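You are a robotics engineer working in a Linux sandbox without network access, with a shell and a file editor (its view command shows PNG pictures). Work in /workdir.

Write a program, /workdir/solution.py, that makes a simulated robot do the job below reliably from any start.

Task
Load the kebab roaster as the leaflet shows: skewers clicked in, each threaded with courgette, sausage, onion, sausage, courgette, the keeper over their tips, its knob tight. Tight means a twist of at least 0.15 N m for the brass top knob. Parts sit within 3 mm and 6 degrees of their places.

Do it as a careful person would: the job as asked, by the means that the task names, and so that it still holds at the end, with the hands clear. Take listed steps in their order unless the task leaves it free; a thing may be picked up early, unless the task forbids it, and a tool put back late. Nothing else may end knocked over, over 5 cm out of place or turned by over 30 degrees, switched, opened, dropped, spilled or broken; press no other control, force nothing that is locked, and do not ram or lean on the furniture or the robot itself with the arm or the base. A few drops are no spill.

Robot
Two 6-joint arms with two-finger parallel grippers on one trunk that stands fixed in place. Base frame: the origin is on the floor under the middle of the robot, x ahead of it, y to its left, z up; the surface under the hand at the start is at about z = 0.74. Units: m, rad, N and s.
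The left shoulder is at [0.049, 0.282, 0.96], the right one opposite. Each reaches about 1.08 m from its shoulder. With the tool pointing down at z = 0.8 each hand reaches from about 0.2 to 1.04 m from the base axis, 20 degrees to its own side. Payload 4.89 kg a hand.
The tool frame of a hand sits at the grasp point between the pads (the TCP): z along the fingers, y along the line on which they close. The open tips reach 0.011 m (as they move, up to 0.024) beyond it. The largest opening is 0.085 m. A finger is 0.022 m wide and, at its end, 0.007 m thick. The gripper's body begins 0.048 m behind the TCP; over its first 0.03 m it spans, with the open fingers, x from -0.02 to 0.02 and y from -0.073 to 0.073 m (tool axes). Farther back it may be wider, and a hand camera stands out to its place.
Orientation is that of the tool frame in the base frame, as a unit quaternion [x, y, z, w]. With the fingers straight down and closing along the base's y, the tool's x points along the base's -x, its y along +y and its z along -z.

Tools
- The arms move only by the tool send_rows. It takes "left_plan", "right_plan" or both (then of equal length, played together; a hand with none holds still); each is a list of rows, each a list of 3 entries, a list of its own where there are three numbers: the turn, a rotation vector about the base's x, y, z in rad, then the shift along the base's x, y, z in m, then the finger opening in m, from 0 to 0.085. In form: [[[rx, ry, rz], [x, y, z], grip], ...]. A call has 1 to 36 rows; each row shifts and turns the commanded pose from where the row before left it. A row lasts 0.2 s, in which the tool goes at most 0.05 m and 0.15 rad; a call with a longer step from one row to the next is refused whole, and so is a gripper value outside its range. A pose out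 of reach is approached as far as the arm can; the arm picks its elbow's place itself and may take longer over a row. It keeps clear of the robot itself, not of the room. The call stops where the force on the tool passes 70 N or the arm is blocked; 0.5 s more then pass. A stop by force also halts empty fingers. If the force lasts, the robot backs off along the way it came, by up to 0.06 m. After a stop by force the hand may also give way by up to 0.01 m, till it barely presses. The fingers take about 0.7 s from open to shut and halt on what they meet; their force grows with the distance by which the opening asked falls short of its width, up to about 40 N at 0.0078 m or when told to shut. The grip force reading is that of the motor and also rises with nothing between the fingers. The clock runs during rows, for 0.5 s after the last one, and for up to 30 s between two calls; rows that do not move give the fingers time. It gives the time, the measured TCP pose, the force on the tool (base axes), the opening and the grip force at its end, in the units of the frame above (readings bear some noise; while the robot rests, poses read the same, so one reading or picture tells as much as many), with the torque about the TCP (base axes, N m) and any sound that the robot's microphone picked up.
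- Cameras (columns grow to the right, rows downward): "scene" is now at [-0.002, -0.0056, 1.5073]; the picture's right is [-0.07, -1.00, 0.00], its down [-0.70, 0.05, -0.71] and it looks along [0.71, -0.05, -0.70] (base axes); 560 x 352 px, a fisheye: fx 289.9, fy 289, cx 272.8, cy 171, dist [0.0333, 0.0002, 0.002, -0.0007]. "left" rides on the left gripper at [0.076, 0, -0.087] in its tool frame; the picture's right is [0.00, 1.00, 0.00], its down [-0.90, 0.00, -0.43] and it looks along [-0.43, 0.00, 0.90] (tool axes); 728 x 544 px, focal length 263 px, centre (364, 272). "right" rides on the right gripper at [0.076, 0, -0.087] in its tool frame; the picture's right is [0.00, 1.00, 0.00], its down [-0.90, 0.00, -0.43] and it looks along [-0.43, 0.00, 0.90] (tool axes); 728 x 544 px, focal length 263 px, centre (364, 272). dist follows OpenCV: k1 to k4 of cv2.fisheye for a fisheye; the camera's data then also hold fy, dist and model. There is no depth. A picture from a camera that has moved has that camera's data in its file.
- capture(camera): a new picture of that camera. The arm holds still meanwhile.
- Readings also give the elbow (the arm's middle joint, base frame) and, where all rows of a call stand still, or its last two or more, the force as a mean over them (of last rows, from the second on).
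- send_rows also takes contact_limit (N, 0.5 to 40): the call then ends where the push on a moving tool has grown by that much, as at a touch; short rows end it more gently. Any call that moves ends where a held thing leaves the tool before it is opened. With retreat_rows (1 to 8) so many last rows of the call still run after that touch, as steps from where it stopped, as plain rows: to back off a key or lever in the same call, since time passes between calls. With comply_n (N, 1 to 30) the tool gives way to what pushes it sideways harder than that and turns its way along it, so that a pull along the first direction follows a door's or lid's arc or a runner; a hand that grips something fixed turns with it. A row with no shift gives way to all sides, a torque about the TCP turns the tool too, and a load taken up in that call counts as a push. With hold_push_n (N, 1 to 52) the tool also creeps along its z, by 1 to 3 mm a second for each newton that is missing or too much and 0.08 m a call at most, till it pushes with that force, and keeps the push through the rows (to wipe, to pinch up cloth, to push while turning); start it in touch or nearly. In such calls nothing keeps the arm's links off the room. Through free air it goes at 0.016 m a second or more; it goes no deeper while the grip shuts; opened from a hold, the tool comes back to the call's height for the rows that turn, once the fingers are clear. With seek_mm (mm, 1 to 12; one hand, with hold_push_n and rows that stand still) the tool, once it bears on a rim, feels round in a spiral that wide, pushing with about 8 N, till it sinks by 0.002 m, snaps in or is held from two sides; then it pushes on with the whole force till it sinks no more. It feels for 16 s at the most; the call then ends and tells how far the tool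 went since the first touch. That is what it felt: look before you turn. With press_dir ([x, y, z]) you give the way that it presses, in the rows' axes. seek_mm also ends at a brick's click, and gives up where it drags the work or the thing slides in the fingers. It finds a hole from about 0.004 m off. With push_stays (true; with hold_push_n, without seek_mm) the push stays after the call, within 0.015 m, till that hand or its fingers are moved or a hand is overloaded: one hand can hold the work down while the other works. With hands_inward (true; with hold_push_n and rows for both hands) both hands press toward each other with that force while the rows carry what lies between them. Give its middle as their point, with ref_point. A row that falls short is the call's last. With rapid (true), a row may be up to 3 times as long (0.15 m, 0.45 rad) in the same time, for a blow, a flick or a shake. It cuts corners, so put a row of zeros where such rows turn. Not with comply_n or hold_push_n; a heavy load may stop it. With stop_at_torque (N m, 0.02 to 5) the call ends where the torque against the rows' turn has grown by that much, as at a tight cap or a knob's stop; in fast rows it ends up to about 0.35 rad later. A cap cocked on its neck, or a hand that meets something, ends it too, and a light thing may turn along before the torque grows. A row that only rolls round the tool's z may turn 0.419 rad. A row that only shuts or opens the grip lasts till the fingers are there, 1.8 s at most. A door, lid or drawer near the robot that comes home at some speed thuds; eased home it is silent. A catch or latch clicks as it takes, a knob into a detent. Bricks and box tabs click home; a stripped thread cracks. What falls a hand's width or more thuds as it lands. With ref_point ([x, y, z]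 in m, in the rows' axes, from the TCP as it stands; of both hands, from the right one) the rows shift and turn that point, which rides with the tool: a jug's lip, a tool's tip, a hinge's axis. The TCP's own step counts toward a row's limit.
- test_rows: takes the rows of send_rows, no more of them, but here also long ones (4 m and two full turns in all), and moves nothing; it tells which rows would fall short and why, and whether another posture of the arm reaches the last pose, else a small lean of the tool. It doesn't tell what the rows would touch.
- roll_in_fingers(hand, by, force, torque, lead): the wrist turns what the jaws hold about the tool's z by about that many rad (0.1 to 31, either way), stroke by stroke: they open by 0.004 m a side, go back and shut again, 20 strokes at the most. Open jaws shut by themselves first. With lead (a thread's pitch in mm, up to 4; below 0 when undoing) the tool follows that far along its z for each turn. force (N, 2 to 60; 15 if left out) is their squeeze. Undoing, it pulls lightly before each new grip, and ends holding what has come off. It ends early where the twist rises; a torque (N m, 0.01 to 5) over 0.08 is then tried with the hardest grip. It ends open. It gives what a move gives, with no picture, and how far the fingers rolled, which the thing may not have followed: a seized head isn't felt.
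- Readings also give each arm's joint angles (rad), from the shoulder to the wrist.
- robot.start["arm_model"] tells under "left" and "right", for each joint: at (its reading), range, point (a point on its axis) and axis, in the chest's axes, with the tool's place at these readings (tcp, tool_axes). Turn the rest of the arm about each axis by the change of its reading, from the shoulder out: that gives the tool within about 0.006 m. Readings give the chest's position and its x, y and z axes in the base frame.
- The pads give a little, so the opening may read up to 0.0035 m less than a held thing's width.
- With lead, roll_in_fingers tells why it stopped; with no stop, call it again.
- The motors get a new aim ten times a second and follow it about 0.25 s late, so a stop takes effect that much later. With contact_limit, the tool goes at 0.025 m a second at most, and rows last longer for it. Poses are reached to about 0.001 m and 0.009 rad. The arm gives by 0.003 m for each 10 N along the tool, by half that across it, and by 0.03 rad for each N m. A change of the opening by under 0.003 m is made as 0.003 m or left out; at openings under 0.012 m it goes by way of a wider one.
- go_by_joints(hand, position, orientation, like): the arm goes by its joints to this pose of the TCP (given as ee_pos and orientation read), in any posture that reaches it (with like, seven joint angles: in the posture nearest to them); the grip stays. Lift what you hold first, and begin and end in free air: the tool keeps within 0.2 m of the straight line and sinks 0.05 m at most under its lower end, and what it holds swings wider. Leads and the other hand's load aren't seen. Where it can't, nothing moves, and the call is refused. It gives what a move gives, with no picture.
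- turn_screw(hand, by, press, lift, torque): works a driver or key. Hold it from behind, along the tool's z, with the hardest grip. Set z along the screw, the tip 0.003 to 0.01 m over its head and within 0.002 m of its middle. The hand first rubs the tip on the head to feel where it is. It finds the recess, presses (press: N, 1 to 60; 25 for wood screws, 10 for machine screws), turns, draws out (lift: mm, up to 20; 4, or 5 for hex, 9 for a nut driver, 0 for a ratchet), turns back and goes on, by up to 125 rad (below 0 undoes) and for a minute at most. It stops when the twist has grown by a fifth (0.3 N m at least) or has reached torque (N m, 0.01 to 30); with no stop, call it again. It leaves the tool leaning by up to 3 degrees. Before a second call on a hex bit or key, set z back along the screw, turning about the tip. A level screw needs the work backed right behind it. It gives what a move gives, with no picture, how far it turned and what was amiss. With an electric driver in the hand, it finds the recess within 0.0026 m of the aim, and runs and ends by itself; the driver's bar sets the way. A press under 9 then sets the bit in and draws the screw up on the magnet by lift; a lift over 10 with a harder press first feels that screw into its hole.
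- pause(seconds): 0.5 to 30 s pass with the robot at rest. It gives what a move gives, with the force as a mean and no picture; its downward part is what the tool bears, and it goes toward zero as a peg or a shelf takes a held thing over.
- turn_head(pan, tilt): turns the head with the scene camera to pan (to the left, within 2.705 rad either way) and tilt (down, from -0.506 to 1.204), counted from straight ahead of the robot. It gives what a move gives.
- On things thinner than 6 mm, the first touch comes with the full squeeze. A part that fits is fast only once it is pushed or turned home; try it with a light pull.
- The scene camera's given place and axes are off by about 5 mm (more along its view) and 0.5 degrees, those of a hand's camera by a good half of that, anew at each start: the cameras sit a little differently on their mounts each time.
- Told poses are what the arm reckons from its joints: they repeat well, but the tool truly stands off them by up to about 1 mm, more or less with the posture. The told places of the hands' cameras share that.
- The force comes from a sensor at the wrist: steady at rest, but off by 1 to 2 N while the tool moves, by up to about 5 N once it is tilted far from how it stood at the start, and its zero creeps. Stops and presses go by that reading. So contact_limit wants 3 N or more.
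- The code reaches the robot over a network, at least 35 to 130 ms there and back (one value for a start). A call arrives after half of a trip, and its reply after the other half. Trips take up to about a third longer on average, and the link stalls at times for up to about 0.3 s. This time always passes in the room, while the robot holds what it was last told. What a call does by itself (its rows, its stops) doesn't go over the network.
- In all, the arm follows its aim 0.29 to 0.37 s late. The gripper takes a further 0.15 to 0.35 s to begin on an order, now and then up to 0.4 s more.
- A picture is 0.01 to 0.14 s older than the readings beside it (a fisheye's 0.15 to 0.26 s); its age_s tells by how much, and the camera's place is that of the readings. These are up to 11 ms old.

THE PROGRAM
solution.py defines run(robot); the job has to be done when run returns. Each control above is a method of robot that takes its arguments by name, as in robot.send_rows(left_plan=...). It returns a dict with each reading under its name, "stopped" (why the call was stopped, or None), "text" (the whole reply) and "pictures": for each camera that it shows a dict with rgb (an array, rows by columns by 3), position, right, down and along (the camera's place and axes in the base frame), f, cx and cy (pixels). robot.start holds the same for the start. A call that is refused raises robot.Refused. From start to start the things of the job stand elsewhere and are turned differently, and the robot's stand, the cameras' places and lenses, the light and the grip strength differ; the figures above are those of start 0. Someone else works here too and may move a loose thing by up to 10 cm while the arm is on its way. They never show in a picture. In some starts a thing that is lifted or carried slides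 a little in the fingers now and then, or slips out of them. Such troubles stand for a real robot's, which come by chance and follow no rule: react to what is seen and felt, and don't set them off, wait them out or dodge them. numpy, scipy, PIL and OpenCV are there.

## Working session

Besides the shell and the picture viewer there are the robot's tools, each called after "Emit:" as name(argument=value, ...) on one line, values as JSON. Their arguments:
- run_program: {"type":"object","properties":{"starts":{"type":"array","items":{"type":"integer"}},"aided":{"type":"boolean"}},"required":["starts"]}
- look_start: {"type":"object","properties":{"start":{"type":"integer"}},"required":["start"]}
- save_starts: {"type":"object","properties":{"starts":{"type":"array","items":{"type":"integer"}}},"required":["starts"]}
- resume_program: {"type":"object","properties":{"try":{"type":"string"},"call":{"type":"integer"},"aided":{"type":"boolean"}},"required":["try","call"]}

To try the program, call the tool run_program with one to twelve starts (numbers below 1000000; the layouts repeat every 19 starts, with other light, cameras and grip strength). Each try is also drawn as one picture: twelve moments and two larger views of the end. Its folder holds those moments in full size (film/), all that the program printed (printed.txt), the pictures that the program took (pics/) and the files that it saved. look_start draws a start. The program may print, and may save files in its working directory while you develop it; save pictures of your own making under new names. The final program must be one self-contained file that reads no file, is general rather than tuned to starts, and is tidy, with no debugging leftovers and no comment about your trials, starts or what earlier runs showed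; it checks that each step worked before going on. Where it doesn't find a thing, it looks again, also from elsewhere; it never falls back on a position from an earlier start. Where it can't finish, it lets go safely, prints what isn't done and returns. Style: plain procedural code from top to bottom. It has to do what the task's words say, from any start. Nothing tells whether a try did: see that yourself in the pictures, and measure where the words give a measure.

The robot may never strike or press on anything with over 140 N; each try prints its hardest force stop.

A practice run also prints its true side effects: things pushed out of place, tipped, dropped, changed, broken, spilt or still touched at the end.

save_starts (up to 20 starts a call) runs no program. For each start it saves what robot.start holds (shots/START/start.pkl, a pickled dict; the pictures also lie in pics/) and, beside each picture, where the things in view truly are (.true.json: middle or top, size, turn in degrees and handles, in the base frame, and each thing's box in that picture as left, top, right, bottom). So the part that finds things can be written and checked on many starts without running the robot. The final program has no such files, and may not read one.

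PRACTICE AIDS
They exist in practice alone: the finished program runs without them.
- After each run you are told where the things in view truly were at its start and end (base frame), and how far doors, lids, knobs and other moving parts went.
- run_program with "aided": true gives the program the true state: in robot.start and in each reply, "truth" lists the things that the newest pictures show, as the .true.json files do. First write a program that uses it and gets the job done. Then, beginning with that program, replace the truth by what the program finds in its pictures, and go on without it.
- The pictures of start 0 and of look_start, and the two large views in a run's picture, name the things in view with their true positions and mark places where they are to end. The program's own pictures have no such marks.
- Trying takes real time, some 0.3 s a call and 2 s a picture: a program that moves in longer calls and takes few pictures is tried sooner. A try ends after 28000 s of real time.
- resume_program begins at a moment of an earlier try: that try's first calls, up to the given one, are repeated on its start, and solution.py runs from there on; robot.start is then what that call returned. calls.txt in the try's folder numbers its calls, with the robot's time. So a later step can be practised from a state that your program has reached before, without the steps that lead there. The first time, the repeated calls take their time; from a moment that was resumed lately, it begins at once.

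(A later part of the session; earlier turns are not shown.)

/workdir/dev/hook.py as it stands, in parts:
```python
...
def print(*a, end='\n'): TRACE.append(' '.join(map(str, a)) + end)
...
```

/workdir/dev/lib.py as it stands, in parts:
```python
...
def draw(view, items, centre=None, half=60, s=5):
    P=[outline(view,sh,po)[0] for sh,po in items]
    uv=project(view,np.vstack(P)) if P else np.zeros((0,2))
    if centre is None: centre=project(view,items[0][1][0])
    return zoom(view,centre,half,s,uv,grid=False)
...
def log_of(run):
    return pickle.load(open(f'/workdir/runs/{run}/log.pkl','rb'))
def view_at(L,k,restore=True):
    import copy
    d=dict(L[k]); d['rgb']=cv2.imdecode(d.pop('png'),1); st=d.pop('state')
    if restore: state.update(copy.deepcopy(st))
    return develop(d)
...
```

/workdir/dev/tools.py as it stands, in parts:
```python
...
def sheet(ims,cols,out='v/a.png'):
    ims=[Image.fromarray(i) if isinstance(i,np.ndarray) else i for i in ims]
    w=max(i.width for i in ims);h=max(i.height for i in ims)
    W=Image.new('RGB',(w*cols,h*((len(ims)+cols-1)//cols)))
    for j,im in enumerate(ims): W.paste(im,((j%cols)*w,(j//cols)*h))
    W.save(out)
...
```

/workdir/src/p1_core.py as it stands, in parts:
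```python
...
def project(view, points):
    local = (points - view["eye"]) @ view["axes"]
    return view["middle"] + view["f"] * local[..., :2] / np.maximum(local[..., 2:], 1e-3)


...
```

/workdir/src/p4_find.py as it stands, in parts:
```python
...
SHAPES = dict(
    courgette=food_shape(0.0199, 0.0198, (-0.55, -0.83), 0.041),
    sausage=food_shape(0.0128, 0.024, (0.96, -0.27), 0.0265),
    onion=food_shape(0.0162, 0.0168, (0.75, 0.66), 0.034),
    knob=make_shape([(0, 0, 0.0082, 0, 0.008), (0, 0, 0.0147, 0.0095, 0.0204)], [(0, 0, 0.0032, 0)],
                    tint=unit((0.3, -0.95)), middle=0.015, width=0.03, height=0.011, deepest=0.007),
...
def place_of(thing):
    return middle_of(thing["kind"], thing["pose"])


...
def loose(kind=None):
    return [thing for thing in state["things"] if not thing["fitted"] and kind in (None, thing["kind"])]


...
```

```bash
cd /workdir && python3 dev/tr.py 032_start107 879 1130 | cut -c1-130 | grep -v "CARRY\|RECOVER\|send_rows" | head -34; cat > dev/t.py <<'EOF'
import sys; sys.path.insert(0,'dev')
from lib import *
L,S=log_of('032_start107'); ims=[]
ks=[k for k,d in enumerate(L) if d['tag'].startswith('pick_up')]; print(ks)
for k in ks[:1]+[ks[0]+2]+ks[2:3]:
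    view_at(L,ks[0] if k==ks[0]+2 else k); t=loose('keeper')[0]
    v=view_at(L,k,False); ims.append(draw(v,[(SHAPES['keeper'],t['pose'])],project(v,place_of(t)),140 if k in ks else 70,2 if k in ks else 4))
sheet(ims,3)
EOF
python3 dev/t.py
```

```text
[879 1926s v-1] rake left (0.7126 0.1220 0.8024 yaw -60 lean 45) [-22.8 21.6 0. ] [0.7199 0.1159 0.7712]
[894 1982s v2] found [('keeper', [0.717, 0.118, 0.771], 2)] missing {}
[894 1982s v2] rake left (0.7089 0.1205 0.7998 yaw -45 lean 54) [-22. 21.3 0. ] [0.7171 0.1181 0.7714]
[911 2043s v5] found [('keeper', [0.717, 0.12, 0.771], 2)] missing {}
[911 2043s v5] rake left (0.7116 0.1262 0.8000 yaw -60 lean 54) [-21.7 19. 0. ] [0.7167 0.1203 0.7714]
[928 2104s v8] found [('keeper', [0.717, 0.121, 0.771], 2)] missing {}
[928 2104s v8] rake left (0.7116 0.1263 0.7999 yaw -60 lean 54) [-22. 18.8 0. ] [0.717 0.1205 0.7714]
[943 2164s v11] found [('keeper', [0.717, 0.121, 0.771], 2)] missing {}
[943 2164s v11] rake left (0.7111 0.1269 0.7998 yaw -60 lean 54) [-21.7 18.2 0. ] [0.7167 0.1211 0.7714]
[959 2225s v14] found [('keeper', [0.716, 0.122, 0.771], 2)] missing {}
[959 2225s v14] rake left (0.7107 0.1273 0.7997 yaw -60 lean 54) [-21.5 17.6 0. ] [0.7164 0.1216 0.7713]
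[974 2284s v17] found [('keeper', [0.714, 0.124, 0.771], 2)] missing {}
[974 2284s v17] rake left (0.7081 0.1295 0.7997 yaw -60 lean 54) [-19. 15.3 0. ] [0.7139 0.1239 0.7713]
[990 2344s v20] found [('keeper', [0.71, 0.127, 0.771], 1)] missing {}
[990 2344s v20] pick left (0.7014 0.1362 0.7875 yaw -49 lean 49) tilt 1 play 0.011
[992 2363s v21] refit keeper [0.71 0.127 0.771] False edge 0.24 moved [0. 0. 0.]
Trying again: the keeper is not where it was.
[999 2376s v24] found [] missing {}
[999 2376s v24] rake left (0.7038 0.1265 0.8006 yaw -75 lean 54) [-15.9 12.3 0. ] [0.7108 0.1269 0.7712]
[1016 2438s v27] found [('keeper', [0.71, 0.129, 0.771], 1)] missing {}
[1016 2438s v27] pick left (0.7016 0.1369 0.7884 yaw -47 lean 45) tilt 1 play 0.011
[1018 2458s v28] refit keeper [0.713 0.124 0.771] True edge 0.23 moved [ 3.7 -5.1 -0. ]
[1021 2461s v29] refit keeper [0.713 0.124 0.771] False edge 0.19 moved [0. 0. 0.]
Trying again: the keeper is not between the fingers.
[1028 2475s v32] refit keeper [0.71 0.129 0.771] True edge 0.06 moved [-3.5 4.8 0. ]
[1028 2475s v32] found [] missing {}
[1028 2475s v32] pick right (0.7019 0.1365 0.7885 yaw -47 lean 44) tilt 2 play 0.011
[1032 2500s v33] refit keeper [0.713 0.126 0.771] True edge 0.24 moved [ 3.6 -3. -0. ]
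[1036 2504s v34] refit keeper [0.713 0.126 0.771] False edge 0.19 moved [0. 0. 0.]
Trying again: the keeper is not between the fingers.
[1044 2524s v37] refit keeper [0.71 0.129 0.771] True edge 0.67 moved [-3.4 2.9 0. ]
[1044 2524s v37] found [] missing {}
[1044 2524s v37] rake left (0.7089 0.1272 0.8026 yaw -60 lean 35) [-15.2 10.6 0. ] [0.71 0.1285 0.7711]
[1060 2580s v40] found [('keeper', [0.709, 0.129, 0.771], 1)] missing {}
[21, 28, 29, 33, 34, 41, 45, 46, 53, 57, 58]
```

```bash
cd /workdir && ls && wc -l src/* && cat dev/build.py
```

```text
dev
pics
runs
shots
solution.py
src
src_023
start0
v
  352 src/p1_core.py
  165 src/p2_fit.py
   78 src/p3_room.py
  198 src/p4_find.py
  250 src/p5_plan.py
  216 src/p6_look.py
  360 src/p7_job.py
 1619 total
"""build.py [final | RUN CALL]"""
import sys, glob, pickle, base64
src=''.join(open(f).read() for f in sorted(glob.glob('/workdir/src/p*.py')))
if sys.argv[1:]!=['final']:
    hook=open('/workdir/dev/hook.py').read()
    if len(sys.argv)>2:
        L,S=pickle.load(open(f'/workdir/runs/{sys.argv[1]}/log.pkl','rb')); c=int(sys.argv[2])
        done=sum(t['fitted'] for t in S[c][0]['things']); index=done//3 if done<18 else done-12
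        hook=hook.replace('RESUME = None','RESUME = %r'%base64.b64encode(pickle.dumps((c,S[c],index))))
    import os
    hook=hook.replace('8, 99','8, %s'%os.environ.get('UNTIL',99))
    if 'DROP' in os.environ: hook=hook.replace('DROP = {}','DROP = dict(%s)'%os.environ['DROP']).replace('= 2800, 8,','= 7000, 45,')
    src+=hook
open('/workdir/solution.py','w').write(src); compile(src,'s','exec'); print(len(src.splitlines()),'lines')
```

```bash
cd /workdir && cat src/p1_core.py src/p2_fit.py
```

```text
"""Load the kebab roaster: skewers, five layers of food, keeper, knob.

The hand cameras are calibrated on the roaster and the fingers. Each part is found by fitting its
outline to the edges in the pictures, looked at again in the hand, and set in place under a force guard.
"""
from contextlib import suppress
from itertools import product

import cv2
import numpy as np
from scipy.spatial.distance import cdist
from scipy.spatial.transform import Rotation

UP = np.array([0.0, 0.0, 1.0])
SAME = np.zeros(3), np.eye(3)
SIDE = {"left": 1, "right": -1}

# The arms and hands (m).
SHOULDER = {hand: np.array([0.06, 0.42 * side, 0.96]) for hand, side in SIDE.items()}
UPPER_ARM, FOREARM, ARM_OFFSET, WRIST_LINK, TOOL_LENGTH = 0.425, 0.392, 0.134, 0.1, 0.242
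WIDE = 0.085
PALM = 0.045
CAMERA_PLACE = np.array([0.076, 0.0, -0.087])
CAMERA_AXES = np.array([[0, -0.90286, -0.42993], [1, 0, 0], [0, -0.42993, 0.90286]])

# What is known of the robot and the room; filled in as the job goes on.
state = {}


class Failed(Exception):
    """A step did not work, but may be tried again."""


class Stuck(Exception):
    """The job can't go on."""


# ---------------------------------------------------------------- geometry

def unit(v):
    v = np.asarray(v, float)
    return v / np.maximum(np.linalg.norm(v, axis=-1, keepdims=True), 1e-12)


def turn(vector):
    return Rotation.from_rotvec(vector).as_matrix()


def heading(angle):
    return np.array([np.cos(angle), np.sin(angle), 0.0])


def bearing(v):
    return np.arctan2(v[1], v[0])


def wrap(angle, period=2 * np.pi):
    return (angle + period / 2) % period - period / 2


def at_height(p, z):
    return np.array([p[0], p[1], z])


def gap(p, q):
    """Distance in plan."""
    return np.hypot(p[0] - q[0], p[1] - q[1])


def lean_of(axis):
    """The rotation vector that tips the vertical onto the axis."""
    return unit(np.cross(UP, axis)) * np.arccos(np.clip(axis[2], -1, 1))


def tool_axes(yaw=0.0, lean=(0, 0, 0)):
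    """Fingers down, turned by yaw (the camera looks that way), then tipped by lean."""
    return turn(lean) @ turn(yaw * UP) @ np.diag([-1.0, 1.0, -1.0])


def pitched(yaw, pitch):
    """Fingers tipped by pitch toward the way that the camera looks."""
    return tool_axes(yaw, -pitch * heading(yaw + np.pi / 2))


def yaw_and_lean(R):
    lean = lean_of(-R[:, 2])
    return bearing(-turn(-lean) @ R[:, 0]), lean


def compose(a, b):
    """Poses are pairs of a place and a rotation matrix."""
    return a[0] + a[1] @ b[0], a[1] @ b[1]


def invert(a):
    return -a[1].T @ a[0], a[1].T


def shifted(pose, by):
    return pose[0] + by, pose[1]


def tilt_of(pose):
    return np.arccos(np.clip(pose[1][2, 2], -1, 1))


# ---------------------------------------------------------------- the arm's shape and reach

def finger_reach(opening):
    """How far the fingertips stand beyond the TCP; they swing on parallel links."""
    return 0.024 - 0.057 + np.sqrt(0.057 ** 2 - (opening / 2 - 0.006) ** 2)


def hand_boxes(opening, closed=None):
    """The hand as boxes (low and high corners, tool axes), swept from one opening to the other."""
    closed = opening if closed is None else closed
    a, b, tip = closed / 2, opening / 2, finger_reach(closed)
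    knuckle = tip - 0.038
    boxes = [[-0.02, -0.043, -0.1, 0.02, 0.043, -PALM], [-0.04, -0.04, -0.2, 0.04, 0.04, -0.095],
             [-0.058, -0.02, -0.127, -0.03, 0.02, -0.08], [0.06, -0.022, -0.124, 0.104, 0.022, -0.077],
             [0.03, -0.018, -0.127, 0.07, 0.018, -0.1]]
    for box in ([-0.011, a, knuckle, 0.011, b + 0.0075, tip],
                [-0.011, a, knuckle, 0.011, b + 0.014, tip - 0.005],
                [-0.017, a, knuckle - 0.016, 0.017, b + 0.034, knuckle],
                [-0.02, min(a, 0.016), -0.095, 0.02, 0.077, knuckle - 0.014]):
        boxes += [box, [box[0], -box[4], box[2], box[3], -box[1], box[5]]]
    return np.reshape(boxes, (-1, 2, 3))


def box_points(boxes, pose, count=2):
    """A lattice of points in each of the boxes."""
    shares = np.indices((count,) * 3).reshape(3, -1).T / (count - 1)
    return pose[0] + (boxes[:, :1] + shares * (boxes[:, 1:] - boxes[:, :1])).reshape(-1, 3) @ pose[1].T


def arm_points(hand, pose):
    """Points along the forearm and wrist, or None where the arm can't take the pose."""
    p, R = pose
    wrist = p - TOOL_LENGTH * R[:, 2]
    out = wrist - SHOULDER[hand]
    if min(gap(wrist, shoulder) for shoulder in SHOULDER.values()) < 0.25:
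        return None
    plane = bearing(out) + SIDE[hand] * np.arcsin(ARM_OFFSET / np.hypot(out[0], out[1]))
    ahead, across = heading(plane), heading(plane + np.pi / 2)
    link = np.cross(R[:, 2], across)
    if np.linalg.norm(link) < 0.3:
        return None
    link = unit(link)
    bend = wrist - WRIST_LINK * link
    span = np.array([(bend - SHOULDER[hand]) @ ahead, bend[2] - SHOULDER[hand][2]])
    length = np.linalg.norm(span)
    roll = np.arctan2(R[:, 1] @ link, -R[:, 0] @ link)
    if not 0.185 < length < UPPER_ARM + FOREARM - 0.005 or abs(roll) > 2.9:
        return None
    rise = bearing(span) + np.arccos((length ** 2 + UPPER_ARM ** 2 - FOREARM ** 2) / (2 * length * UPPER_ARM))
    elbow = SHOULDER[hand] + UPPER_ARM * (np.cos(rise) * ahead + np.sin(rise) * UP)
    end = bend + SIDE[hand] * ARM_OFFSET * across
    return np.vstack([np.linspace(elbow, end, 6), np.linspace(end, bend, 3)[1:], wrist, wrist - 0.03 * R[:, 2]])


# ---------------------------------------------------------------- moving

def read_pose(hand):
    reply = state["reply"]
    return np.array(reply[hand + "_ee_pos"]), Rotation.from_quat(reply[hand + "_orientation"]).as_matrix()


def tool_pose(hand):
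    """The tool's pose, squared with the place of its camera at the last picture."""
    return shifted(read_pose(hand), state["bias"][hand])


def force(hand):
    return np.array(state["reply"][hand + "_wrist_force"])


def opening(hand):
    return state["reply"][hand + "_opening"]


def blend(a, b, count):
    """So many poses from a to b, turning the way round that doesn't pass the wrist's stop."""
    (yaw0, lean0), (yaw1, lean1) = yaw_and_lean(a[1]), yaw_and_lean(b[1])
    if abs(wrap(yaw1 - yaw0)) < 0.3:
        yaw1 = yaw0 + wrap(yaw1 - yaw0)
    return [(a[0] + t * (b[0] - a[0]), tool_axes(yaw0 + t * (yaw1 - yaw0), lean0 + t * (lean1 - lean0)))
            for t in np.arange(1, count + 1) / count]


def swing(a, b):
    """How far the tool turns on its way from a to b."""
    way = Rotation.from_matrix([R for p, R in [a, *blend(a, b, 4)]])
    return 4 * (way[1:] * way[:-1].inv()).magnitude().max()


def take_reply(hand, reply):
    """Note the readings and sounds. The aim follows the tool wherever the two have parted."""
    state["reply"] = reply
    state["heard"] += [line for line in reply["text"].splitlines() if line.startswith("heard")]
    cut_short = bool(reply["stopped"]) or "out of reach" in reply["text"]
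    p, R = compose(invert(state["aim"][hand]), read_pose(hand))
    if cut_short or np.linalg.norm(p) > 0.003 or Rotation.from_matrix(R).magnitude() > 0.025:
        state["aim"][hand] = read_pose(hand)
    return not cut_short


def send(hand, poses, **options):
    """Play the poses as rows. Tells whether they were played to the end."""
    steps = [[Rotation.from_matrix(b[1] @ a[1].T).as_rotvec().tolist(), (b[0] - a[0]).tolist(), state["grip"][hand]]
             for a, b in zip([state["aim"][hand], *poses], poses)]
    for first in range(0, len(steps), 36):
        reply = state["robot"].send_rows(**{hand + "_plan": steps[first:first + 36]}, **options)
        state["aim"][hand] = poses[first:first + 36][-1]
        if not take_reply(hand, reply):
            return False
    return True


def move(hand, *stations, step=0.04, angle=0.13, **options):
    """Move through the stations in straight lines. Tells whether the tool got there."""
    poses = [state["aim"][hand]]
    for station in stations:
        rows = max(np.linalg.norm(station[0] - poses[-1][0]) / step, swing(poses[-1], station) / angle, 1)
        poses += blend(poses[-1], station, int(np.ceil(rows - 1e-6)))
    return send(hand, poses[1:], **options)


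def move_by(hand, shift, **options):
    return move(hand, shifted(state["aim"][hand], shift), **options)


def rest(hand, rows=2, **options):
    return send(hand, [state["aim"][hand]] * rows, **options)


def set_grip(hand, width):
    state["grip"][hand] = float(np.clip(width, 0, WIDE))
    rest(hand, 1)


def settle(hand, pose, point=np.zeros(3), tolerance=0.0006):
    """Bring a point that rides with the tool to where it is in the given pose, by the readings."""
    target = pose[0] + pose[1] @ point
    aim = shifted(pose, -state["bias"][hand])
    for attempt in range(4):
        if not move(hand, aim, step=0.015, angle=0.08):
            return False
        p, R = tool_pose(hand)
        error = target - p - R @ point
        if np.linalg.norm(error * [1, 1, 0.5]) < tolerance:
            break
        aim = shifted(aim, (0.8 if attempt == 0 else 0.6) * error)
    return True


# ---------------------------------------------------------------- cameras

def look(hand):
    """A view from a hand's camera."""
    picture = state["robot"].capture(camera=hand)["pictures"][hand]
    R = np.column_stack([picture["right"], picture["down"], picture["along"]]) @ CAMERA_AXES.T
    tool = picture["position"] - R @ CAMERA_PLACE + state["offset"][hand], R
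    state["bias"][hand] = tool[0] - read_pose(hand)[0]
    view = dict(hand=hand, rgb=picture["rgb"], tool=tool, opening=opening(hand), f=picture["f"],
                middle=np.array([picture["cx"], picture["cy"]]) - 0.5)
    return develop(mounted(view, state["mount"][hand]))


def mounted(view, error):
    """The view with its camera's pose, given the shift and turn of the camera on its mount."""
    eye, axes = compose(view["tool"], (CAMERA_PLACE + error[:3], turn(error[3:6]) @ CAMERA_AXES))
    return dict(view, eye=eye, axes=axes)


def develop(view):
    """Add the smoothed picture, its tints (log red/green, log blue/green) and its edges (strength at twice the angle)."""
    logs = np.log(cv2.GaussianBlur(view["rgb"].astype(np.float32), (0, 0), 0.7) + 12)
    image = cv2.GaussianBlur(16 * np.sqrt(view["rgb"].astype(np.float32) + 4), (0, 0), 0.7)
    du, dv = (cv2.Sobel(image, -1, *way, scale=1 / 8) for way in ((1, 0), (0, 1)))
    energy = (du * du + dv * dv).sum(2)
    grain = 3.0 + 2.5 * np.sqrt(np.median(energy))
    field = np.dstack([(du * du - dv * dv).sum(2), 2 * (du * dv).sum(2)]) / (energy + grain ** 2)[..., None]
    boxes = hand_boxes(view["opening"])[[0, *range(5, 13)]] + [[-0.0005], [0.0005]]
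    return dict(view, image=image, tints=logs[..., [0, 2]] - logs[..., 1:2], field=field, grain=grain, hand_boxes=boxes)


def project(view, points):
    local = (points - view["eye"]) @ view["axes"]
    return view["middle"] + view["f"] * local[..., :2] / np.maximum(local[..., 2:], 1e-3)


def on_level(view, pixels, z):
    """Where the rays through the pixels meet the height z."""
    flat = (np.asarray(pixels) - view["middle"]) / view["f"]
    rays = flat @ view["axes"][:, :2].T + view["axes"][:, 2]
    return view["eye"] + rays * (z - view["eye"][2]) / np.minimum(rays[..., 2:], -1e-3)


def sample(image, pixels, how=cv2.INTER_LINEAR):
    """The image's values at the pixels (any array of them); zero outside the image."""
    flat = np.clip(np.reshape(pixels, (-1, 2)), -9, 9999).astype(np.float32)
    padded = np.resize(flat, ((len(flat) + 999) // 1000, 1000, 2))
    values = cv2.remap(image, padded, None, how).reshape(-1, *image.shape[2:])
    return values[:len(flat)].reshape(*np.shape(pixels)[:-1], *image.shape[2:])


def in_sight(view, points):
    """Which points lie in the picture and not behind the hand."""
    rays = points - view["eye"]
    seen = (abs(project(view, points) - view["middle"]) < view["middle"] - 4).all(1) & (rays @ view["axes"][:, 2] > 0.02)
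    low = seen & (rays @ view["axes"][:, 1] > 0)
    p, R = view["tool"]
    crossings = (view["hand_boxes"][:, :, None] - (view["eye"] - p) @ R) / (rays[low] @ R + 1e-9)
    seen[low] = (crossings.min(1).max(2) > np.minimum(crossings.max(1).min(2), 1)).all(0)
    return seen


def plan_grid(middle, half, cell, z):
    """A level grid of points, rows along x and columns along y."""
    x, y = np.meshgrid(np.arange(-half[0], half[0], cell), np.arange(-half[1], half[1], cell), indexing="ij")
    return np.stack([middle[0] + x, middle[1] + y, np.full_like(x, z)], -1)


def begin(robot):
    state.update(robot=robot, reply=robot.start, heard=[], hand=None, load=None, hold=None)
    state["aim"] = {hand: read_pose(hand) for hand in SIDE}
    state["grip"] = {hand: WIDE for hand in SIDE}
    state["bias"] = {hand: np.zeros(3) for hand in SIDE}


def parking(hand):
    return np.array([0.42, 0.47 * SIDE[hand], 1.06]), tool_axes()


def spot_roaster():
    """The roaster's rough place: a dark disc on a light ground, in the scene camera's picture."""
    grid = plan_grid((0.75, 0), (0.4, 0.5), 0.004, 0.765)
    radius = np.linalg.norm(plan_grid((0, 0), (0.108, 0.11), 0.004, 0), axis=2)
    around, inside = (radius > 0.092) & (radius < 0.105), (radius > 0.05) & (radius < 0.083)
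    for pan, tilt in ((0, 0.78), (0.3, 0.7), (-0.3, 0.7)):
        state["reply"] = state["robot"].turn_head(pan=pan, tilt=tilt)
        state["robot"].pause(seconds=0.5)
        picture = state["robot"].capture(camera="scene")["pictures"]["scene"]
        local = (grid - picture["position"]) @ np.column_stack([picture["right"], picture["down"], picture["along"]])
        off_axis = np.arccos(unit(local)[..., 2:])
        bent = off_axis * np.polyval([*picture["dist"][::-1], 1], off_axis ** 2)
        pixels = unit(local[..., :2]) * bent * [picture["f"], picture["fy"]] + [picture["cx"], picture["cy"]]
        light = np.log(sample(picture["rgb"], pixels).mean(2) + 30)
        score = cv2.filter2D(light, -1, around / around.sum() - inside / inside.sum())
        if score.max() > 0.5:
            return grid[np.unravel_index(score.argmax(), score.shape)]
    raise Stuck("the roaster was not found")


# ---------------------------------------------------------------- shapes and their outlines

def ring(x, y, radius, z, spacing=0.0025):
    """Points round a level circle, each with its outward direction."""
    angles = np.linspace(0, 2 * np.pi, int(np.clip(2 * np.pi * radius / spacing, 10, 90)), endpoint=False)
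    out = np.column_stack([np.cos(angles), np.sin(angles), 0 * angles])
    return np.hstack([[x, y, z] + radius * out, out])


def make_shape(cylinders=(), rings=(), lines=(), **more):
    """A shape from upright cylinders (x, y, radius, low, high), rings (x, y, radius, z) and straight lines."""
    none = [np.zeros((0, 6))]
    circles = np.vstack(none + [ring(*r) for r in [*rings, *[(*c[:3], z) for c in cylinders for z in c[3:]]]])
    edges = [np.hstack([circles[:, :3], np.cross(UP, circles[:, 3:])])]
    for a, b in np.reshape(lines, (-1, 2, 3)):
        edges.append(np.linspace([*a, *unit(b - a)], [*b, *unit(b - a)], int(np.clip(np.linalg.norm(b - a) / 0.002, 3, 50))))
    flanks = [(x, y, z, side * radius) for x, y, radius, low, high in cylinders for side in (-1, 1)
              for z in np.linspace(low, high, int(np.clip((high - low) / 0.003, 0, 30)) + 2)[1:-1]]
    walls = np.vstack(none + [ring(x, y, radius, z, 0.005) for x, y, radius, low, high in cylinders
                              for z in np.linspace(low + 0.0015, high - 0.0015, int((high - low) / 0.007) + 2)])
    halo = np.vstack(none + [ring(x, y, radius + 0.0025, z, 0.004) for x, y, radius, low, high in cylinders
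                             for z in np.linspace(low - 0.0025, high + 0.0025, 4)])
    boxes = [[x - radius, y - radius, low, x + radius, y + radius, high] for x, y, radius, low, high in cylinders]
    return dict(edges=np.vstack(edges), flanks=np.reshape(flanks, (-1, 4)), solids=np.reshape(cylinders, (-1, 5)),
                boxes=np.reshape(boxes, (-1, 2, 3)), walls=walls, halo=halo[:, :3], skin=np.vstack([*edges, walls])[:, :3], **more)


def skin(shape, pose):
    """Points all over the shape's surface."""
    return pose[0] + shape["skin"] @ pose[1].T


def behind(view, points, shape, pose):
    """Which points the shape hides."""
    points = (points - pose[0]) @ pose[1]
    rays = (view["eye"] - pose[0]) @ pose[1] - points + 1e-9
    x, y, radius, low, high = shape["solids"].T[..., None]
    sunk = shape.get("sunk", 0) + 2e-4
    enter, leave = np.sort([(z - points[:, 2]) / rays[:, 2] for z in (low + sunk, high - sunk)], 0).clip(0, 1)
    dx, dy = points[:, 0] - x, points[:, 1] - y
    t = np.clip(-(dx * rays[:, 0] + dy * rays[:, 1]) / (rays[:, :2] ** 2).sum(1), enter, leave)
    return ((leave > enter) & (np.hypot(dx + t * rays[:, 0], dy + t * rays[:, 1]) < radius - 1e-5)).any(0)


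def visible(view, points, blockers):
    seen = in_sight(view, points)
    for blocker in blockers:
        seen &= ~behind(view, points, *blocker)
    return seen


def outline(view, shape, pose, others=()):
    """The shape's visible edges: their points and their normals in the picture, which shrink as an edge is seen end on."""
    middles, radii = shape["flanks"][:, :3], shape["flanks"][:, 3:]
    toward = ((view["eye"] - pose[0]) @ pose[1] - middles) * [1, 1, 0]
    k = np.clip(radii / np.linalg.norm(toward, axis=1, keepdims=True), -1, 1)
    toward = unit(toward)
    flanks = middles + radii * (k * toward + np.sqrt(1 - k * k) * toward[:, [1, 0, 2]] * [-1, 1, 0])
    points = pose[0] + np.vstack([shape["edges"][:, :3], flanks]) @ pose[1].T
    tangents = np.vstack([shape["edges"][:, 3:], np.tile(UP, (len(flanks), 1))]) @ pose[1].T
    seen = visible(view, points, [(shape, pose), *others]) | shape.get("of_hand", False)
    points, tangents = points[seen], tangents[seen]
    along = unit(project(view, points + 1e-4 * tangents) - project(view, points))
    breadth = (1 - (unit(points - view["eye"]) * tangents).sum(1, keepdims=True) ** 2).clip(1e-6) ** 0.25
    return points, along[:, ::-1] * [1, -1] * breadth


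def visible_walls(view, shape, pose, others=()):
    """Points on the shape's walls that face the camera."""
    points, out = pose[0] + shape["walls"][:, :3] @ pose[1].T, shape["walls"][:, 3:] @ pose[1].T
    facing = (unit(view["eye"] - points) * out).sum(1)
    return points[(facing > np.clip(0.7 * facing.max(), 0.17, 0.3)) & visible(view, points, [(shape, pose), *others])]


def edge_terms(view, points, normals, reach):
    """For each point of an outline: pixels to the nearest edge, its weight, and pixels gained per metre moved."""
    steps, normals = np.arange(-reach - 1, reach + 1.01, 0.5), unit(normals)
    line = project(view, points)[:, None] + steps[:, None] * normals[:, None]
    profile = sum(sample(view["image"], line + k * normals[:, None, ::-1] * [1, -1], cv2.INTER_CUBIC)
                  for k in (-1, 0, 1)) / 3
    slope = np.linalg.norm(profile[:, 2:] - profile[:, :-2], axis=2)
    before, here, after = slope[:, :-2], slope[:, 1:-1], slope[:, 2:]
    strength = (here >= before) * (here >= after) * here ** 2 / (here ** 2 + view["grain"] ** 2)
    best = np.arange(len(points)), (strength * here ** 0.3 * np.exp(-0.5 * (steps[2:-2] / reach) ** 2)).argmax(1)
    offsets = steps[2:-2][best[1]] + 0.25 * ((before - after) / np.minimum(before - 2 * here + after, -1e-6))[best]
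    local = (points - view["eye"]) @ view["axes"]
    gains = np.column_stack([normals, -(normals * local[:, :2]).sum(1) / local[:, 2]]) * view["f"] / local[:, 2:]
    return offsets.clip(-reach, reach), strength[best], gains @ view["axes"].T


def robust_step(J, offsets, weights, x, sigma, reach):
    """The change of the parameters x that best explains the offsets, with x held to zero by sigma."""
    scale, step = max(reach / 3, 0.4), np.zeros(len(x))
    for _ in range(6):
        w = weights / (scale ** 2 + (offsets - J @ step) ** 2) / 4
        step = np.linalg.solve(J.T @ (J * w[:, None]) + np.diag(1 / sigma ** 2), J.T @ (w * offsets) - x / sigma ** 2)
    return step


def fit_pose(views, shape, pose, sigma, reaches=(4, 3, 2, 1.5), others=(), axes=np.eye(3), pivot=0.0):
    """The pose that lays the outline on the edges.

    sigma tells how far the point at the height pivot may shift along the axes, and the shape turn about them.
    """
    x, now, start = np.zeros(6), pose, pose[0] + pivot * pose[1][:, 2]
    for reach in reaches:
        terms = []
        for view in views:
            points, normals = outline(view, shape, now, others)
            if len(points):
                offsets, weights, gains = edge_terms(view, points, normals, reach)
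                levers = points - start - axes @ x[:3]
                terms.append((np.hstack([gains @ axes, np.cross(levers, gains) @ axes]), offsets, weights))
        if terms:
            x = x + robust_step(*map(np.concatenate, zip(*terms)), x, np.array(sigma) + 1e-7, reach)
            R = turn(axes @ x[3:]) @ pose[1]
            now = start + axes @ x[:3] - pivot * R[:, 2], R
    return now


def edge_scores(views, shape, pose, others=(), shifts=np.zeros((1, 3))):
    """The share of the outline that edges in the pictures bear out, for each shift of the shape."""
    total, count = np.zeros(len(shifts)), 10
    for view in views:
        points, normals = outline(view, shape, pose, others)
        if len(points):
            u, v = normals.T
            field = sample(view["field"], project(view, points + shifts[:, None]))
            total += field[..., 0] @ (u * u - v * v) + field[..., 1] @ (2 * u * v)
            # Half of the measure is the same however the shape is turned, so a pose gains by explaining more edges.
            unblocked = visible(view, pose[0] + shape["edges"][:, :3] @ pose[1].T, others)
            count += 0.5 * (normals ** 2).sum() + 0.3 * unblocked.mean() * (len(shape["edges"]) + len(shape["flanks"]))
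    return total / count


def tint_scores(views, shape, pose, others, shifts):
    """How cleanly the shape's tint sets its walls off from what is round it, for each shift of the shape."""
    total, count = np.zeros(len(shifts)), 3
    for view in views:
        walls, halo = visible_walls(view, shape, pose, others), pose[0] + shape["halo"] @ pose[1].T
        halo = halo[visible(view, halo, others) & ~behind(view, halo + 0.05 * unit(halo - view["eye"]), dict(shape, sunk=-0.001), pose)]
        if len(walls) and len(halo):
            inner, outer = (sample(view["tints"], project(view, part + shifts[:, None])) @ shape["tint"] for part in (walls, halo))
            step = inner.mean(1) - outer.mean(1)
            total += len(walls) * step / np.sqrt(step ** 2 + 3 * (inner.var(1) + outer.var(1)) + 0.08 ** 2)
            count += len(walls)
    return total / count


def scores(views, shape, pose, others=(), shifts=np.zeros((1, 3))):
    """How well the pictures bear out the shape at the pose (1 at best), for each shift of it."""
    ways = [edge_scores, tint_scores] if "tint" in shape else [edge_scores]
    return np.mean([way(views, shape, pose, others, shifts) for way in ways], axis=0)


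def best_shift(views, shape, pose, half, cell, others=(), resting=False):
    """The best score within a level square round the pose, and the pose that has it."""
    shifts = plan_grid((0, 0), (half + 1e-6, half + 1e-6), cell, 0).reshape(-1, 3)
    if resting:
        points = skin(shape, pose)[::2] + shifts[:, None]
        shifts[:, 2] = (ground(points) - points[..., 2]).max(1)
    found = scores(views, shape, pose, others, shifts)
    return found.max(), shifted(pose, shifts[found.argmax()])
```

```bash
cd /workdir && cat src/p3_room.py src/p4_find.py
```

```text
# ---------------------------------------------------------------- the roaster, the board and the leaflet

# Heights on the roaster count from its foot.
TRAY_FLOOR, TRAY_RIM, SOCKET_TOP, POST_SHOULDER, STUD_TOP = 0.0098, 0.018, 0.024, 0.142, 0.167
SOCKETS = 0.048 * np.array([heading(angle) for angle in np.radians([180, 60, -60])])
ROASTER_RINGS = [(0, 0, 0.088, TRAY_RIM), (0, 0, 0.0838, TRAY_RIM + 0.0003), (0, 0, 0.0778, TRAY_FLOOR),
                 *[(x, y, 0.0029, SOCKET_TOP) for x, y, _ in SOCKETS]]
ROASTER = make_shape([(0, 0, 0.0064, TRAY_FLOOR, POST_SHOULDER), (0, 0, 0.0028, POST_SHOULDER, STUD_TOP),
                      *[(x, y, 0.008, TRAY_FLOOR, SOCKET_TOP) for x, y, _ in SOCKETS]], ROASTER_RINGS)

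# The board's pose is that of the middle of its top, the leaflet's that of the middle of its foot.
BOARD_HALF, BOARD_THICKNESS = np.array([0.16, 0.43]), 0.012
BOARD = make_shape(lines=[np.array(line) * [*(side * BOARD_HALF), 0] for side in (-1, 1)
                          for line in ([[1, -0.95, 0], [1, 0.95, 0]], [[-0.9, 1, 0], [0.9, 1, 0]])])
LEAFLET_HALF, LEAFLET_SLOPE = 0.211, np.array([0.488, 0, 0.873])
LEAFLET = make_shape(lines=[[[0, -LEAFLET_HALF, 0], [0, LEAFLET_HALF, 0]],
                            *[[[0, y, 0], [0, y, 0] + 0.22 * LEAFLET_SLOPE] for y in (-LEAFLET_HALF, LEAFLET_HALF)]])


def pad_shape(width):
    """The edges of the finger pads that the hand's camera sees."""
    lines = np.array([[[-0.01, 0, -0.034], [-0.01, 0, -0.006]], [[-0.005, 0, 0], [0.006, 0, 0]],
                      [[0.0092, 0.002, 0], [0.0092, 0.006, 0]], [[0.0092, 0.0086, -0.03], [0.0092, 0.0086, -0.001]]])
    lines += [0, width / 2, finger_reach(width)]
    return dict(make_shape(lines=[lines, lines * [1, -1, 1]]), of_hand=True)


def calibrate(views, roaster):
    """Fit the place of a camera on its mount, and with it the roaster's pose."""
    sigma = np.array([0.004] * 3 + [0.006] * 3 + [0.01, 0.01, 0.01, 1e-6, 1e-6, 0.1])
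    x = np.zeros(12)
    for reach in (10, 8, 7, 5, 4, 3, 2, 2, 1.5, 1.5):
        now = roaster[0] + x[6:9], turn(x[9:]) @ roaster[1]
        terms = []
        for view in views:
            view = mounted(view, x[:6])
            R = view["tool"][1]
            for shape, pose, is_roaster in ((ROASTER, now, 1), (pad_shape(view["opening"]), view["tool"], 0)):
                points, normals = outline(view, shape, pose)
                offsets, weights, gains = edge_terms(view, points, normals, reach)
                J = np.hstack([-gains @ R, -np.cross(points - view["eye"], gains) @ R,
                               is_roaster * gains, is_roaster * np.cross(points - now[0], gains)])
                terms.append((J, offsets, weights * (1 if is_roaster else 0.3)))
        x += robust_step(*map(np.concatenate, zip(*terms)), x, sigma, reach)
    return x[:6], (roaster[0] + x[6:9], turn(x[9:]) @ roaster[1])


def find_board_and_leaflet(views):
    foot, R = state["roaster"]
    board = best_shift(views, BOARD, (foot - 0.045 * R[:, 0], R), 0.03, 0.003)[1]
    state["board"] = fit_pose(views, BOARD, board, [0.01, 0.01, 0, 0, 0, 0.05])
    behind_board = foot + 0.18 * R[:, 0] - (BOARD_THICKNESS - 0.004) * UP
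    tries = [best_shift(views, LEAFLET, (behind_board + y * R[:, 1], turn(yaw * UP) @ R), 0.06, 0.004)
             for yaw in np.arange(-0.3, 0.31, 0.025) for y in (-0.06, 0.06)]
    state["leaflet"] = fit_pose(views, LEAFLET, max(tries, key=lambda t: t[0])[1], [0.02, 0.02, 0, 0, 0, 0.1], (6, 4, 3, 2))


def board_margin(points):
    """How far inside the board's edge the points are."""
    return (BOARD_HALF - abs((points - state["board"][0]) @ state["board"][1][:, :2])).min(-1)


def in_tray(points):
    return np.linalg.norm((points - state["roaster"][0])[..., :2], axis=-1) < 0.08


def ground(points, overhang=0.0):
    """The height of the table, the board or the roaster's tray under the points."""
    return state["board"][0][2] - BOARD_THICKNESS * (board_margin(points) < -overhang) + TRAY_FLOOR * in_tray(points)


def leaflet_clearance(points):
    """How far the points are from the leaflet and its stand."""
    local = (points - state["leaflet"][0]) @ state["leaflet"][1]
    before = local[..., 2] * LEAFLET_SLOPE[0] - local[..., 0] * LEAFLET_SLOPE[2]
    return np.maximum(before, abs(local[..., 1]) - LEAFLET_HALF)


# ---------------------------------------------------------------- finding the loose things

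def food_shape(radius, height, tint, width):
    """A slice with a countersunk hole through it."""
    return make_shape([(0, 0, radius, 0, height)], [(0, 0, 0.0031, 0.0012), (0, 0, 0.0031, height - 0.0012)],
                      sunk=0.0012, tint=unit(tint), middle=height / 2, width=width, height=height, deepest=0.009)


# A thing's pose is that of its foot. The pads grip a wall, "width" across and "height" high, whose centre
# lies "middle" above the foot; the fingertips may go "deepest" past that centre.
COLLAR_LOW, COLLAR_HIGH, SKEWER_LENGTH, HOLDER_HEIGHT = 0.012, 0.0154, 0.1365, 0.016
KEEPER_ARMS = [[r * unit(eye) + side * unit(np.cross(UP, eye)) + 0.003 * UP for r in (0.012, 0.038)]
               for eye in SOCKETS for side in (-0.005, 0.005)]
SHAPES = dict(
    courgette=food_shape(0.0199, 0.0198, (-0.55, -0.83), 0.041),
    sausage=food_shape(0.0128, 0.024, (0.96, -0.27), 0.0265),
    onion=food_shape(0.0162, 0.0168, (0.75, 0.66), 0.034),
    knob=make_shape([(0, 0, 0.0082, 0, 0.008), (0, 0, 0.0147, 0.0095, 0.0204)], [(0, 0, 0.0032, 0)],
                    tint=unit((0.3, -0.95)), middle=0.015, width=0.03, height=0.011, deepest=0.007),
    keeper=make_shape([(0, 0, 0.011, 0, 0.0143), *[(x, y, 0.0096, 0, 0.0042) for x, y, _ in SOCKETS]],
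                      [(0, 0, 0.0031, 0.0143), *[(x, y, 0.0038, 0.0042) for x, y, _ in SOCKETS]], KEEPER_ARMS,
                      middle=0.009, width=0.022, height=0.011, deepest=0.0035),
    skewer=make_shape([(0, 0, 0.0024, 0, SKEWER_LENGTH - 0.0015), (0, 0, 0.0087, COLLAR_LOW, COLLAR_HIGH)],
                      middle=SKEWER_LENGTH - PALM + 0.005, width=0.0048, height=0.04, deepest=0.024),
    holder=make_shape([(0, 0, 0.0118, 0, HOLDER_HEIGHT - 0.0004)], middle=0.008, width=0.024))

# A skewer in its holder, with the skewer's pose.
IN_HOLDER = HOLDER_HEIGHT - COLLAR_LOW
SHAPES["stand"] = make_shape([(0, 0, 0.0118, -IN_HOLDER, COLLAR_LOW - 0.0004), (0, 0, 0.0087, COLLAR_LOW, COLLAR_HIGH),
                              (0, 0, 0.0024, COLLAR_HIGH, SKEWER_LENGTH - 0.0015)], middle=0.008, width=0.024)
FOOD = ("courgette", "sausage", "onion")
LAYERS = ("courgette", "sausage", "onion", "sausage", "courgette")
NEEDED = dict(skewer=3, courgette=6, sausage=6, onion=3, keeper=1, knob=1)


def middle_of(kind, pose):
    return pose[0] + SHAPES[kind]["middle"] * pose[1][:, 2]


def place_of(thing):
    return middle_of(thing["kind"], thing["pose"])


def add_thing(kind, pose):
    state["things"].append(dict(kind=kind, pose=pose, fitted=False, inspected=False, failures=[]))


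def forget(thing):
    state["things"] = [other for other in state["things"] if other is not thing]


def loose(kind=None):
    return [thing for thing in state["things"] if not thing["fitted"] and kind in (None, thing["kind"])]


def missing(kind):
    return NEEDED[kind] - sum(thing["kind"] == kind for thing in state["things"])


def blockers(views, place, but=None):
    """The shapes that may stand between the views and the place."""
    sight = np.vstack([np.linspace(place, view["eye"], 20) for view in views])
    bodies = [(SHAPES[thing["kind"]], thing["pose"]) for thing in state["things"] if thing is not but]
    return [body for body in [(ROASTER, state["roaster"]), *bodies] if cdist(skin(*body)[::5], sight).min() < 0.035]


def beside_board(view, points):
    """The tints that the view shows at the points, less that of the board."""
    if "board_tint" not in view:
        board = plan_grid(state["board"][0], BOARD_HALF - 0.01, 0.01, state["board"][0][2]).reshape(-1, 3)
        board = board[in_sight(view, board) & (np.linalg.norm(board - state["roaster"][0], axis=1) > 0.1)]
        pixels = project(view, np.vstack([board, state["board"][0]]))
        exposed = sample(view["rgb"], pixels).max(1) < 250
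        view["board_tint"] = np.median(np.vstack([sample(view["tints"], pixels)[exposed], [0.1, -0.15]]), axis=0)
    return sample(view["tints"], project(view, points)) - view["board_tint"]


def likeness(kind, tints):
    """How much the tints are those of the kind."""
    along = SHAPES[kind]["tint"]
    return tints @ along - abs(tints @ [along[1], -along[0]])


def has_colour(views, kind, pose, others):
    if "tint" not in SHAPES[kind]:
        return True
    walls = [(view, visible_walls(view, SHAPES[kind], pose, others)) for view in views]
    tints = [beside_board(view, points) for view, points in walls if len(points)]
    return len(tints) > 0 and likeness(kind, np.median(np.vstack(tints), axis=0)) > 0.06


def roundness(view):
    """A map of the picture that is high where edges run in all directions."""
    strength = np.linalg.norm(view["field"], axis=2)
    blurred = cv2.GaussianBlur(np.dstack([view["field"] * strength[..., None], strength ** 2]), (0, 0), 8)
    return blurred[..., 2] - np.linalg.norm(blurred[..., :2], axis=2)


def candidates(views):
    """Places on the table where something may lie, the likeliest first."""
    p, R = state["board"]
    grid = p + plan_grid((0.06, 0), (0.265, 0.58), 0.004, 0.012) @ R.T
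    points = grid.reshape(-1, 3)
    total, count = np.zeros(len(points)), np.zeros(len(points))
    for view in views:
        seen = in_sight(view, points) & (np.linalg.norm(points - view["eye"], axis=1) < 0.45)
        total += seen * np.sqrt(sample(roundness(view), project(view, points)).clip(0))
        count += seen
    likely = ((leaflet_clearance(points - 0.016 * UP) > 0.008) * total / (count + 0.3)).reshape(grid.shape[:2])
    peaks = (likely == cv2.dilate(likely, np.ones((7, 7)))) & (likely > 0.18)
    return grid[peaks][np.argsort(-likely[peaks])]


def nearest_views(views, place, count=4):
    round_it = place + ring(0, 0, 0.015, 0)[:, :3]
    seeing = [view for view in views if in_sight(view, round_it).mean() > 0.85]
    return sorted(seeing, key=lambda view: np.linalg.norm(view["eye"] - place))[:count]


def attitudes(kind, any_way):
    """The ways that a thing of this kind may be turned."""
    if kind == "keeper":
        return [turn(yaw * UP) for yaw in np.radians(range(0, 120, 5))]
    tilts = [(0, 1)]
    if any_way and kind in FOOD:
        tilts += [(26, 8), (55, 12), (90, 16)]
    if any_way and kind == "knob":
        tilts += [(26, 8), (62, 12), (90, 16), (120, 12), (154, 8), (180, 1)]
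    return [turn(np.radians(tilt) * heading(2 * np.pi * k / count)) for tilt, count in tilts
            for k in range(count // 2 if tilt == 90 and kind in FOOD else count)]


def guess(views, kind, place, others, any_way):
    """The best score and pose of a thing of this kind near the place. Its edges tell best how it is turned."""
    shape, found = SHAPES[kind], [(0, 0, None)]
    tries = [best_shift(views, shape, (place - shape["middle"] * R[:, 2], R), 0.018, 0.002, others, resting=True)
             for R in attitudes(kind, any_way)]
    for score, pose in sorted(tries, key=lambda t: -t[0] - 0.1 * (tilt_of(t[1]) < 0.01))[:10 if any_way else 2]:
        if score > 0.2:
            askew = np.sin(tilt_of(pose)) > 0.01 or any_way and kind == "keeper"
            lift, lean, doubt = (0.002, 0.2, 0.03) if askew else (0.0004, 0.01, 0)
            pose = fit_pose(views, shape, pose, [0.004, 0.004, lift, lean, lean, 0.2], (4, 3, 2, 2, 1.5), others,
                            pivot=shape["middle"])
            if has_colour(views, kind, pose, others):
                score, edges = (way(views, shape, pose, others)[0] - doubt for way in (scores, edge_scores))
                found.append((score + edges, score, right_way_up(kind, pose)))
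    return max(found, key=lambda t: t[0])[1:]


def right_way_up(kind, pose):
    """A slice is the same at both ends, so its lower end counts as its foot."""
    if kind in FOOD and pose[1][2, 2] < 0:
        return compose(pose, (SHAPES[kind]["height"] * UP, turn([np.pi, 0, 0])))
    return pose


def occupied(place, margin=0.0):
    """Whether a known thing, a socket or the post is at the place."""
    posts = state["roaster"][0] + np.vstack([SOCKETS, np.zeros(3)]) @ state["roaster"][1].T
    return (min(gap(place, post) for post in posts) < 0.01 or
            any(np.linalg.norm(place_of(thing) - place) < 0.6 * SHAPES[thing["kind"]]["width"] + margin for thing in state["things"]))


def accept(kind, pose):
    if occupied(middle_of(kind, pose), 0.005) or missing("skewer" if kind == "stand" else kind) <= 0:
        return
    if kind == "stand":
        add_thing("holder", shifted(pose, -IN_HOLDER * UP))
        add_thing("skewer", pose)
    else:
        add_thing(kind, pose)


def find_things(views):
    """Look through the views for the things that are not accounted for, the plain cases first."""
    places = [(place, nearest_views(views, place)) for place in candidates(views)]
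    for kinds, any_way, sure, fair in ((FOOD, False, 0.66, 0.66), (["stand"], False, 0.45, 0.35),
                                       (["keeper"], False, 0.48, 0.35), ([*FOOD, "knob"], True, 0.6, 0.45),
                                       (["keeper"], True, 0.45, 0.35)):
        doubtful = []
        for place, near in places:
            wanted = [kind for kind in kinds if missing("skewer" if kind == "stand" else kind) > 0]
            if len(near) < 2 or not wanted or occupied(place):
                continue
            patch = place + plan_grid((0, 0), (0.026, 0.026), 0.002, 0).reshape(-1, 3)
            tints = np.vstack([beside_board(view, patch) for view in near])
            wanted = [kind for kind in wanted if "tint" not in SHAPES[kind] or (likeness(kind, tints) > 0.13).mean() > 0.018]
            if wanted:
                others = blockers(near, place)
                score, pose, kind = max([(*guess(near, kind, place, others, any_way), kind) for kind in wanted], key=lambda t: t[0])
                if score > sure:
                    accept(kind, pose)
                elif score > fair:
                    doubtful.append((score, pose, kind))
        for score, pose, kind in sorted(doubtful, key=lambda t: -t[0]):
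            accept(kind, pose)
```

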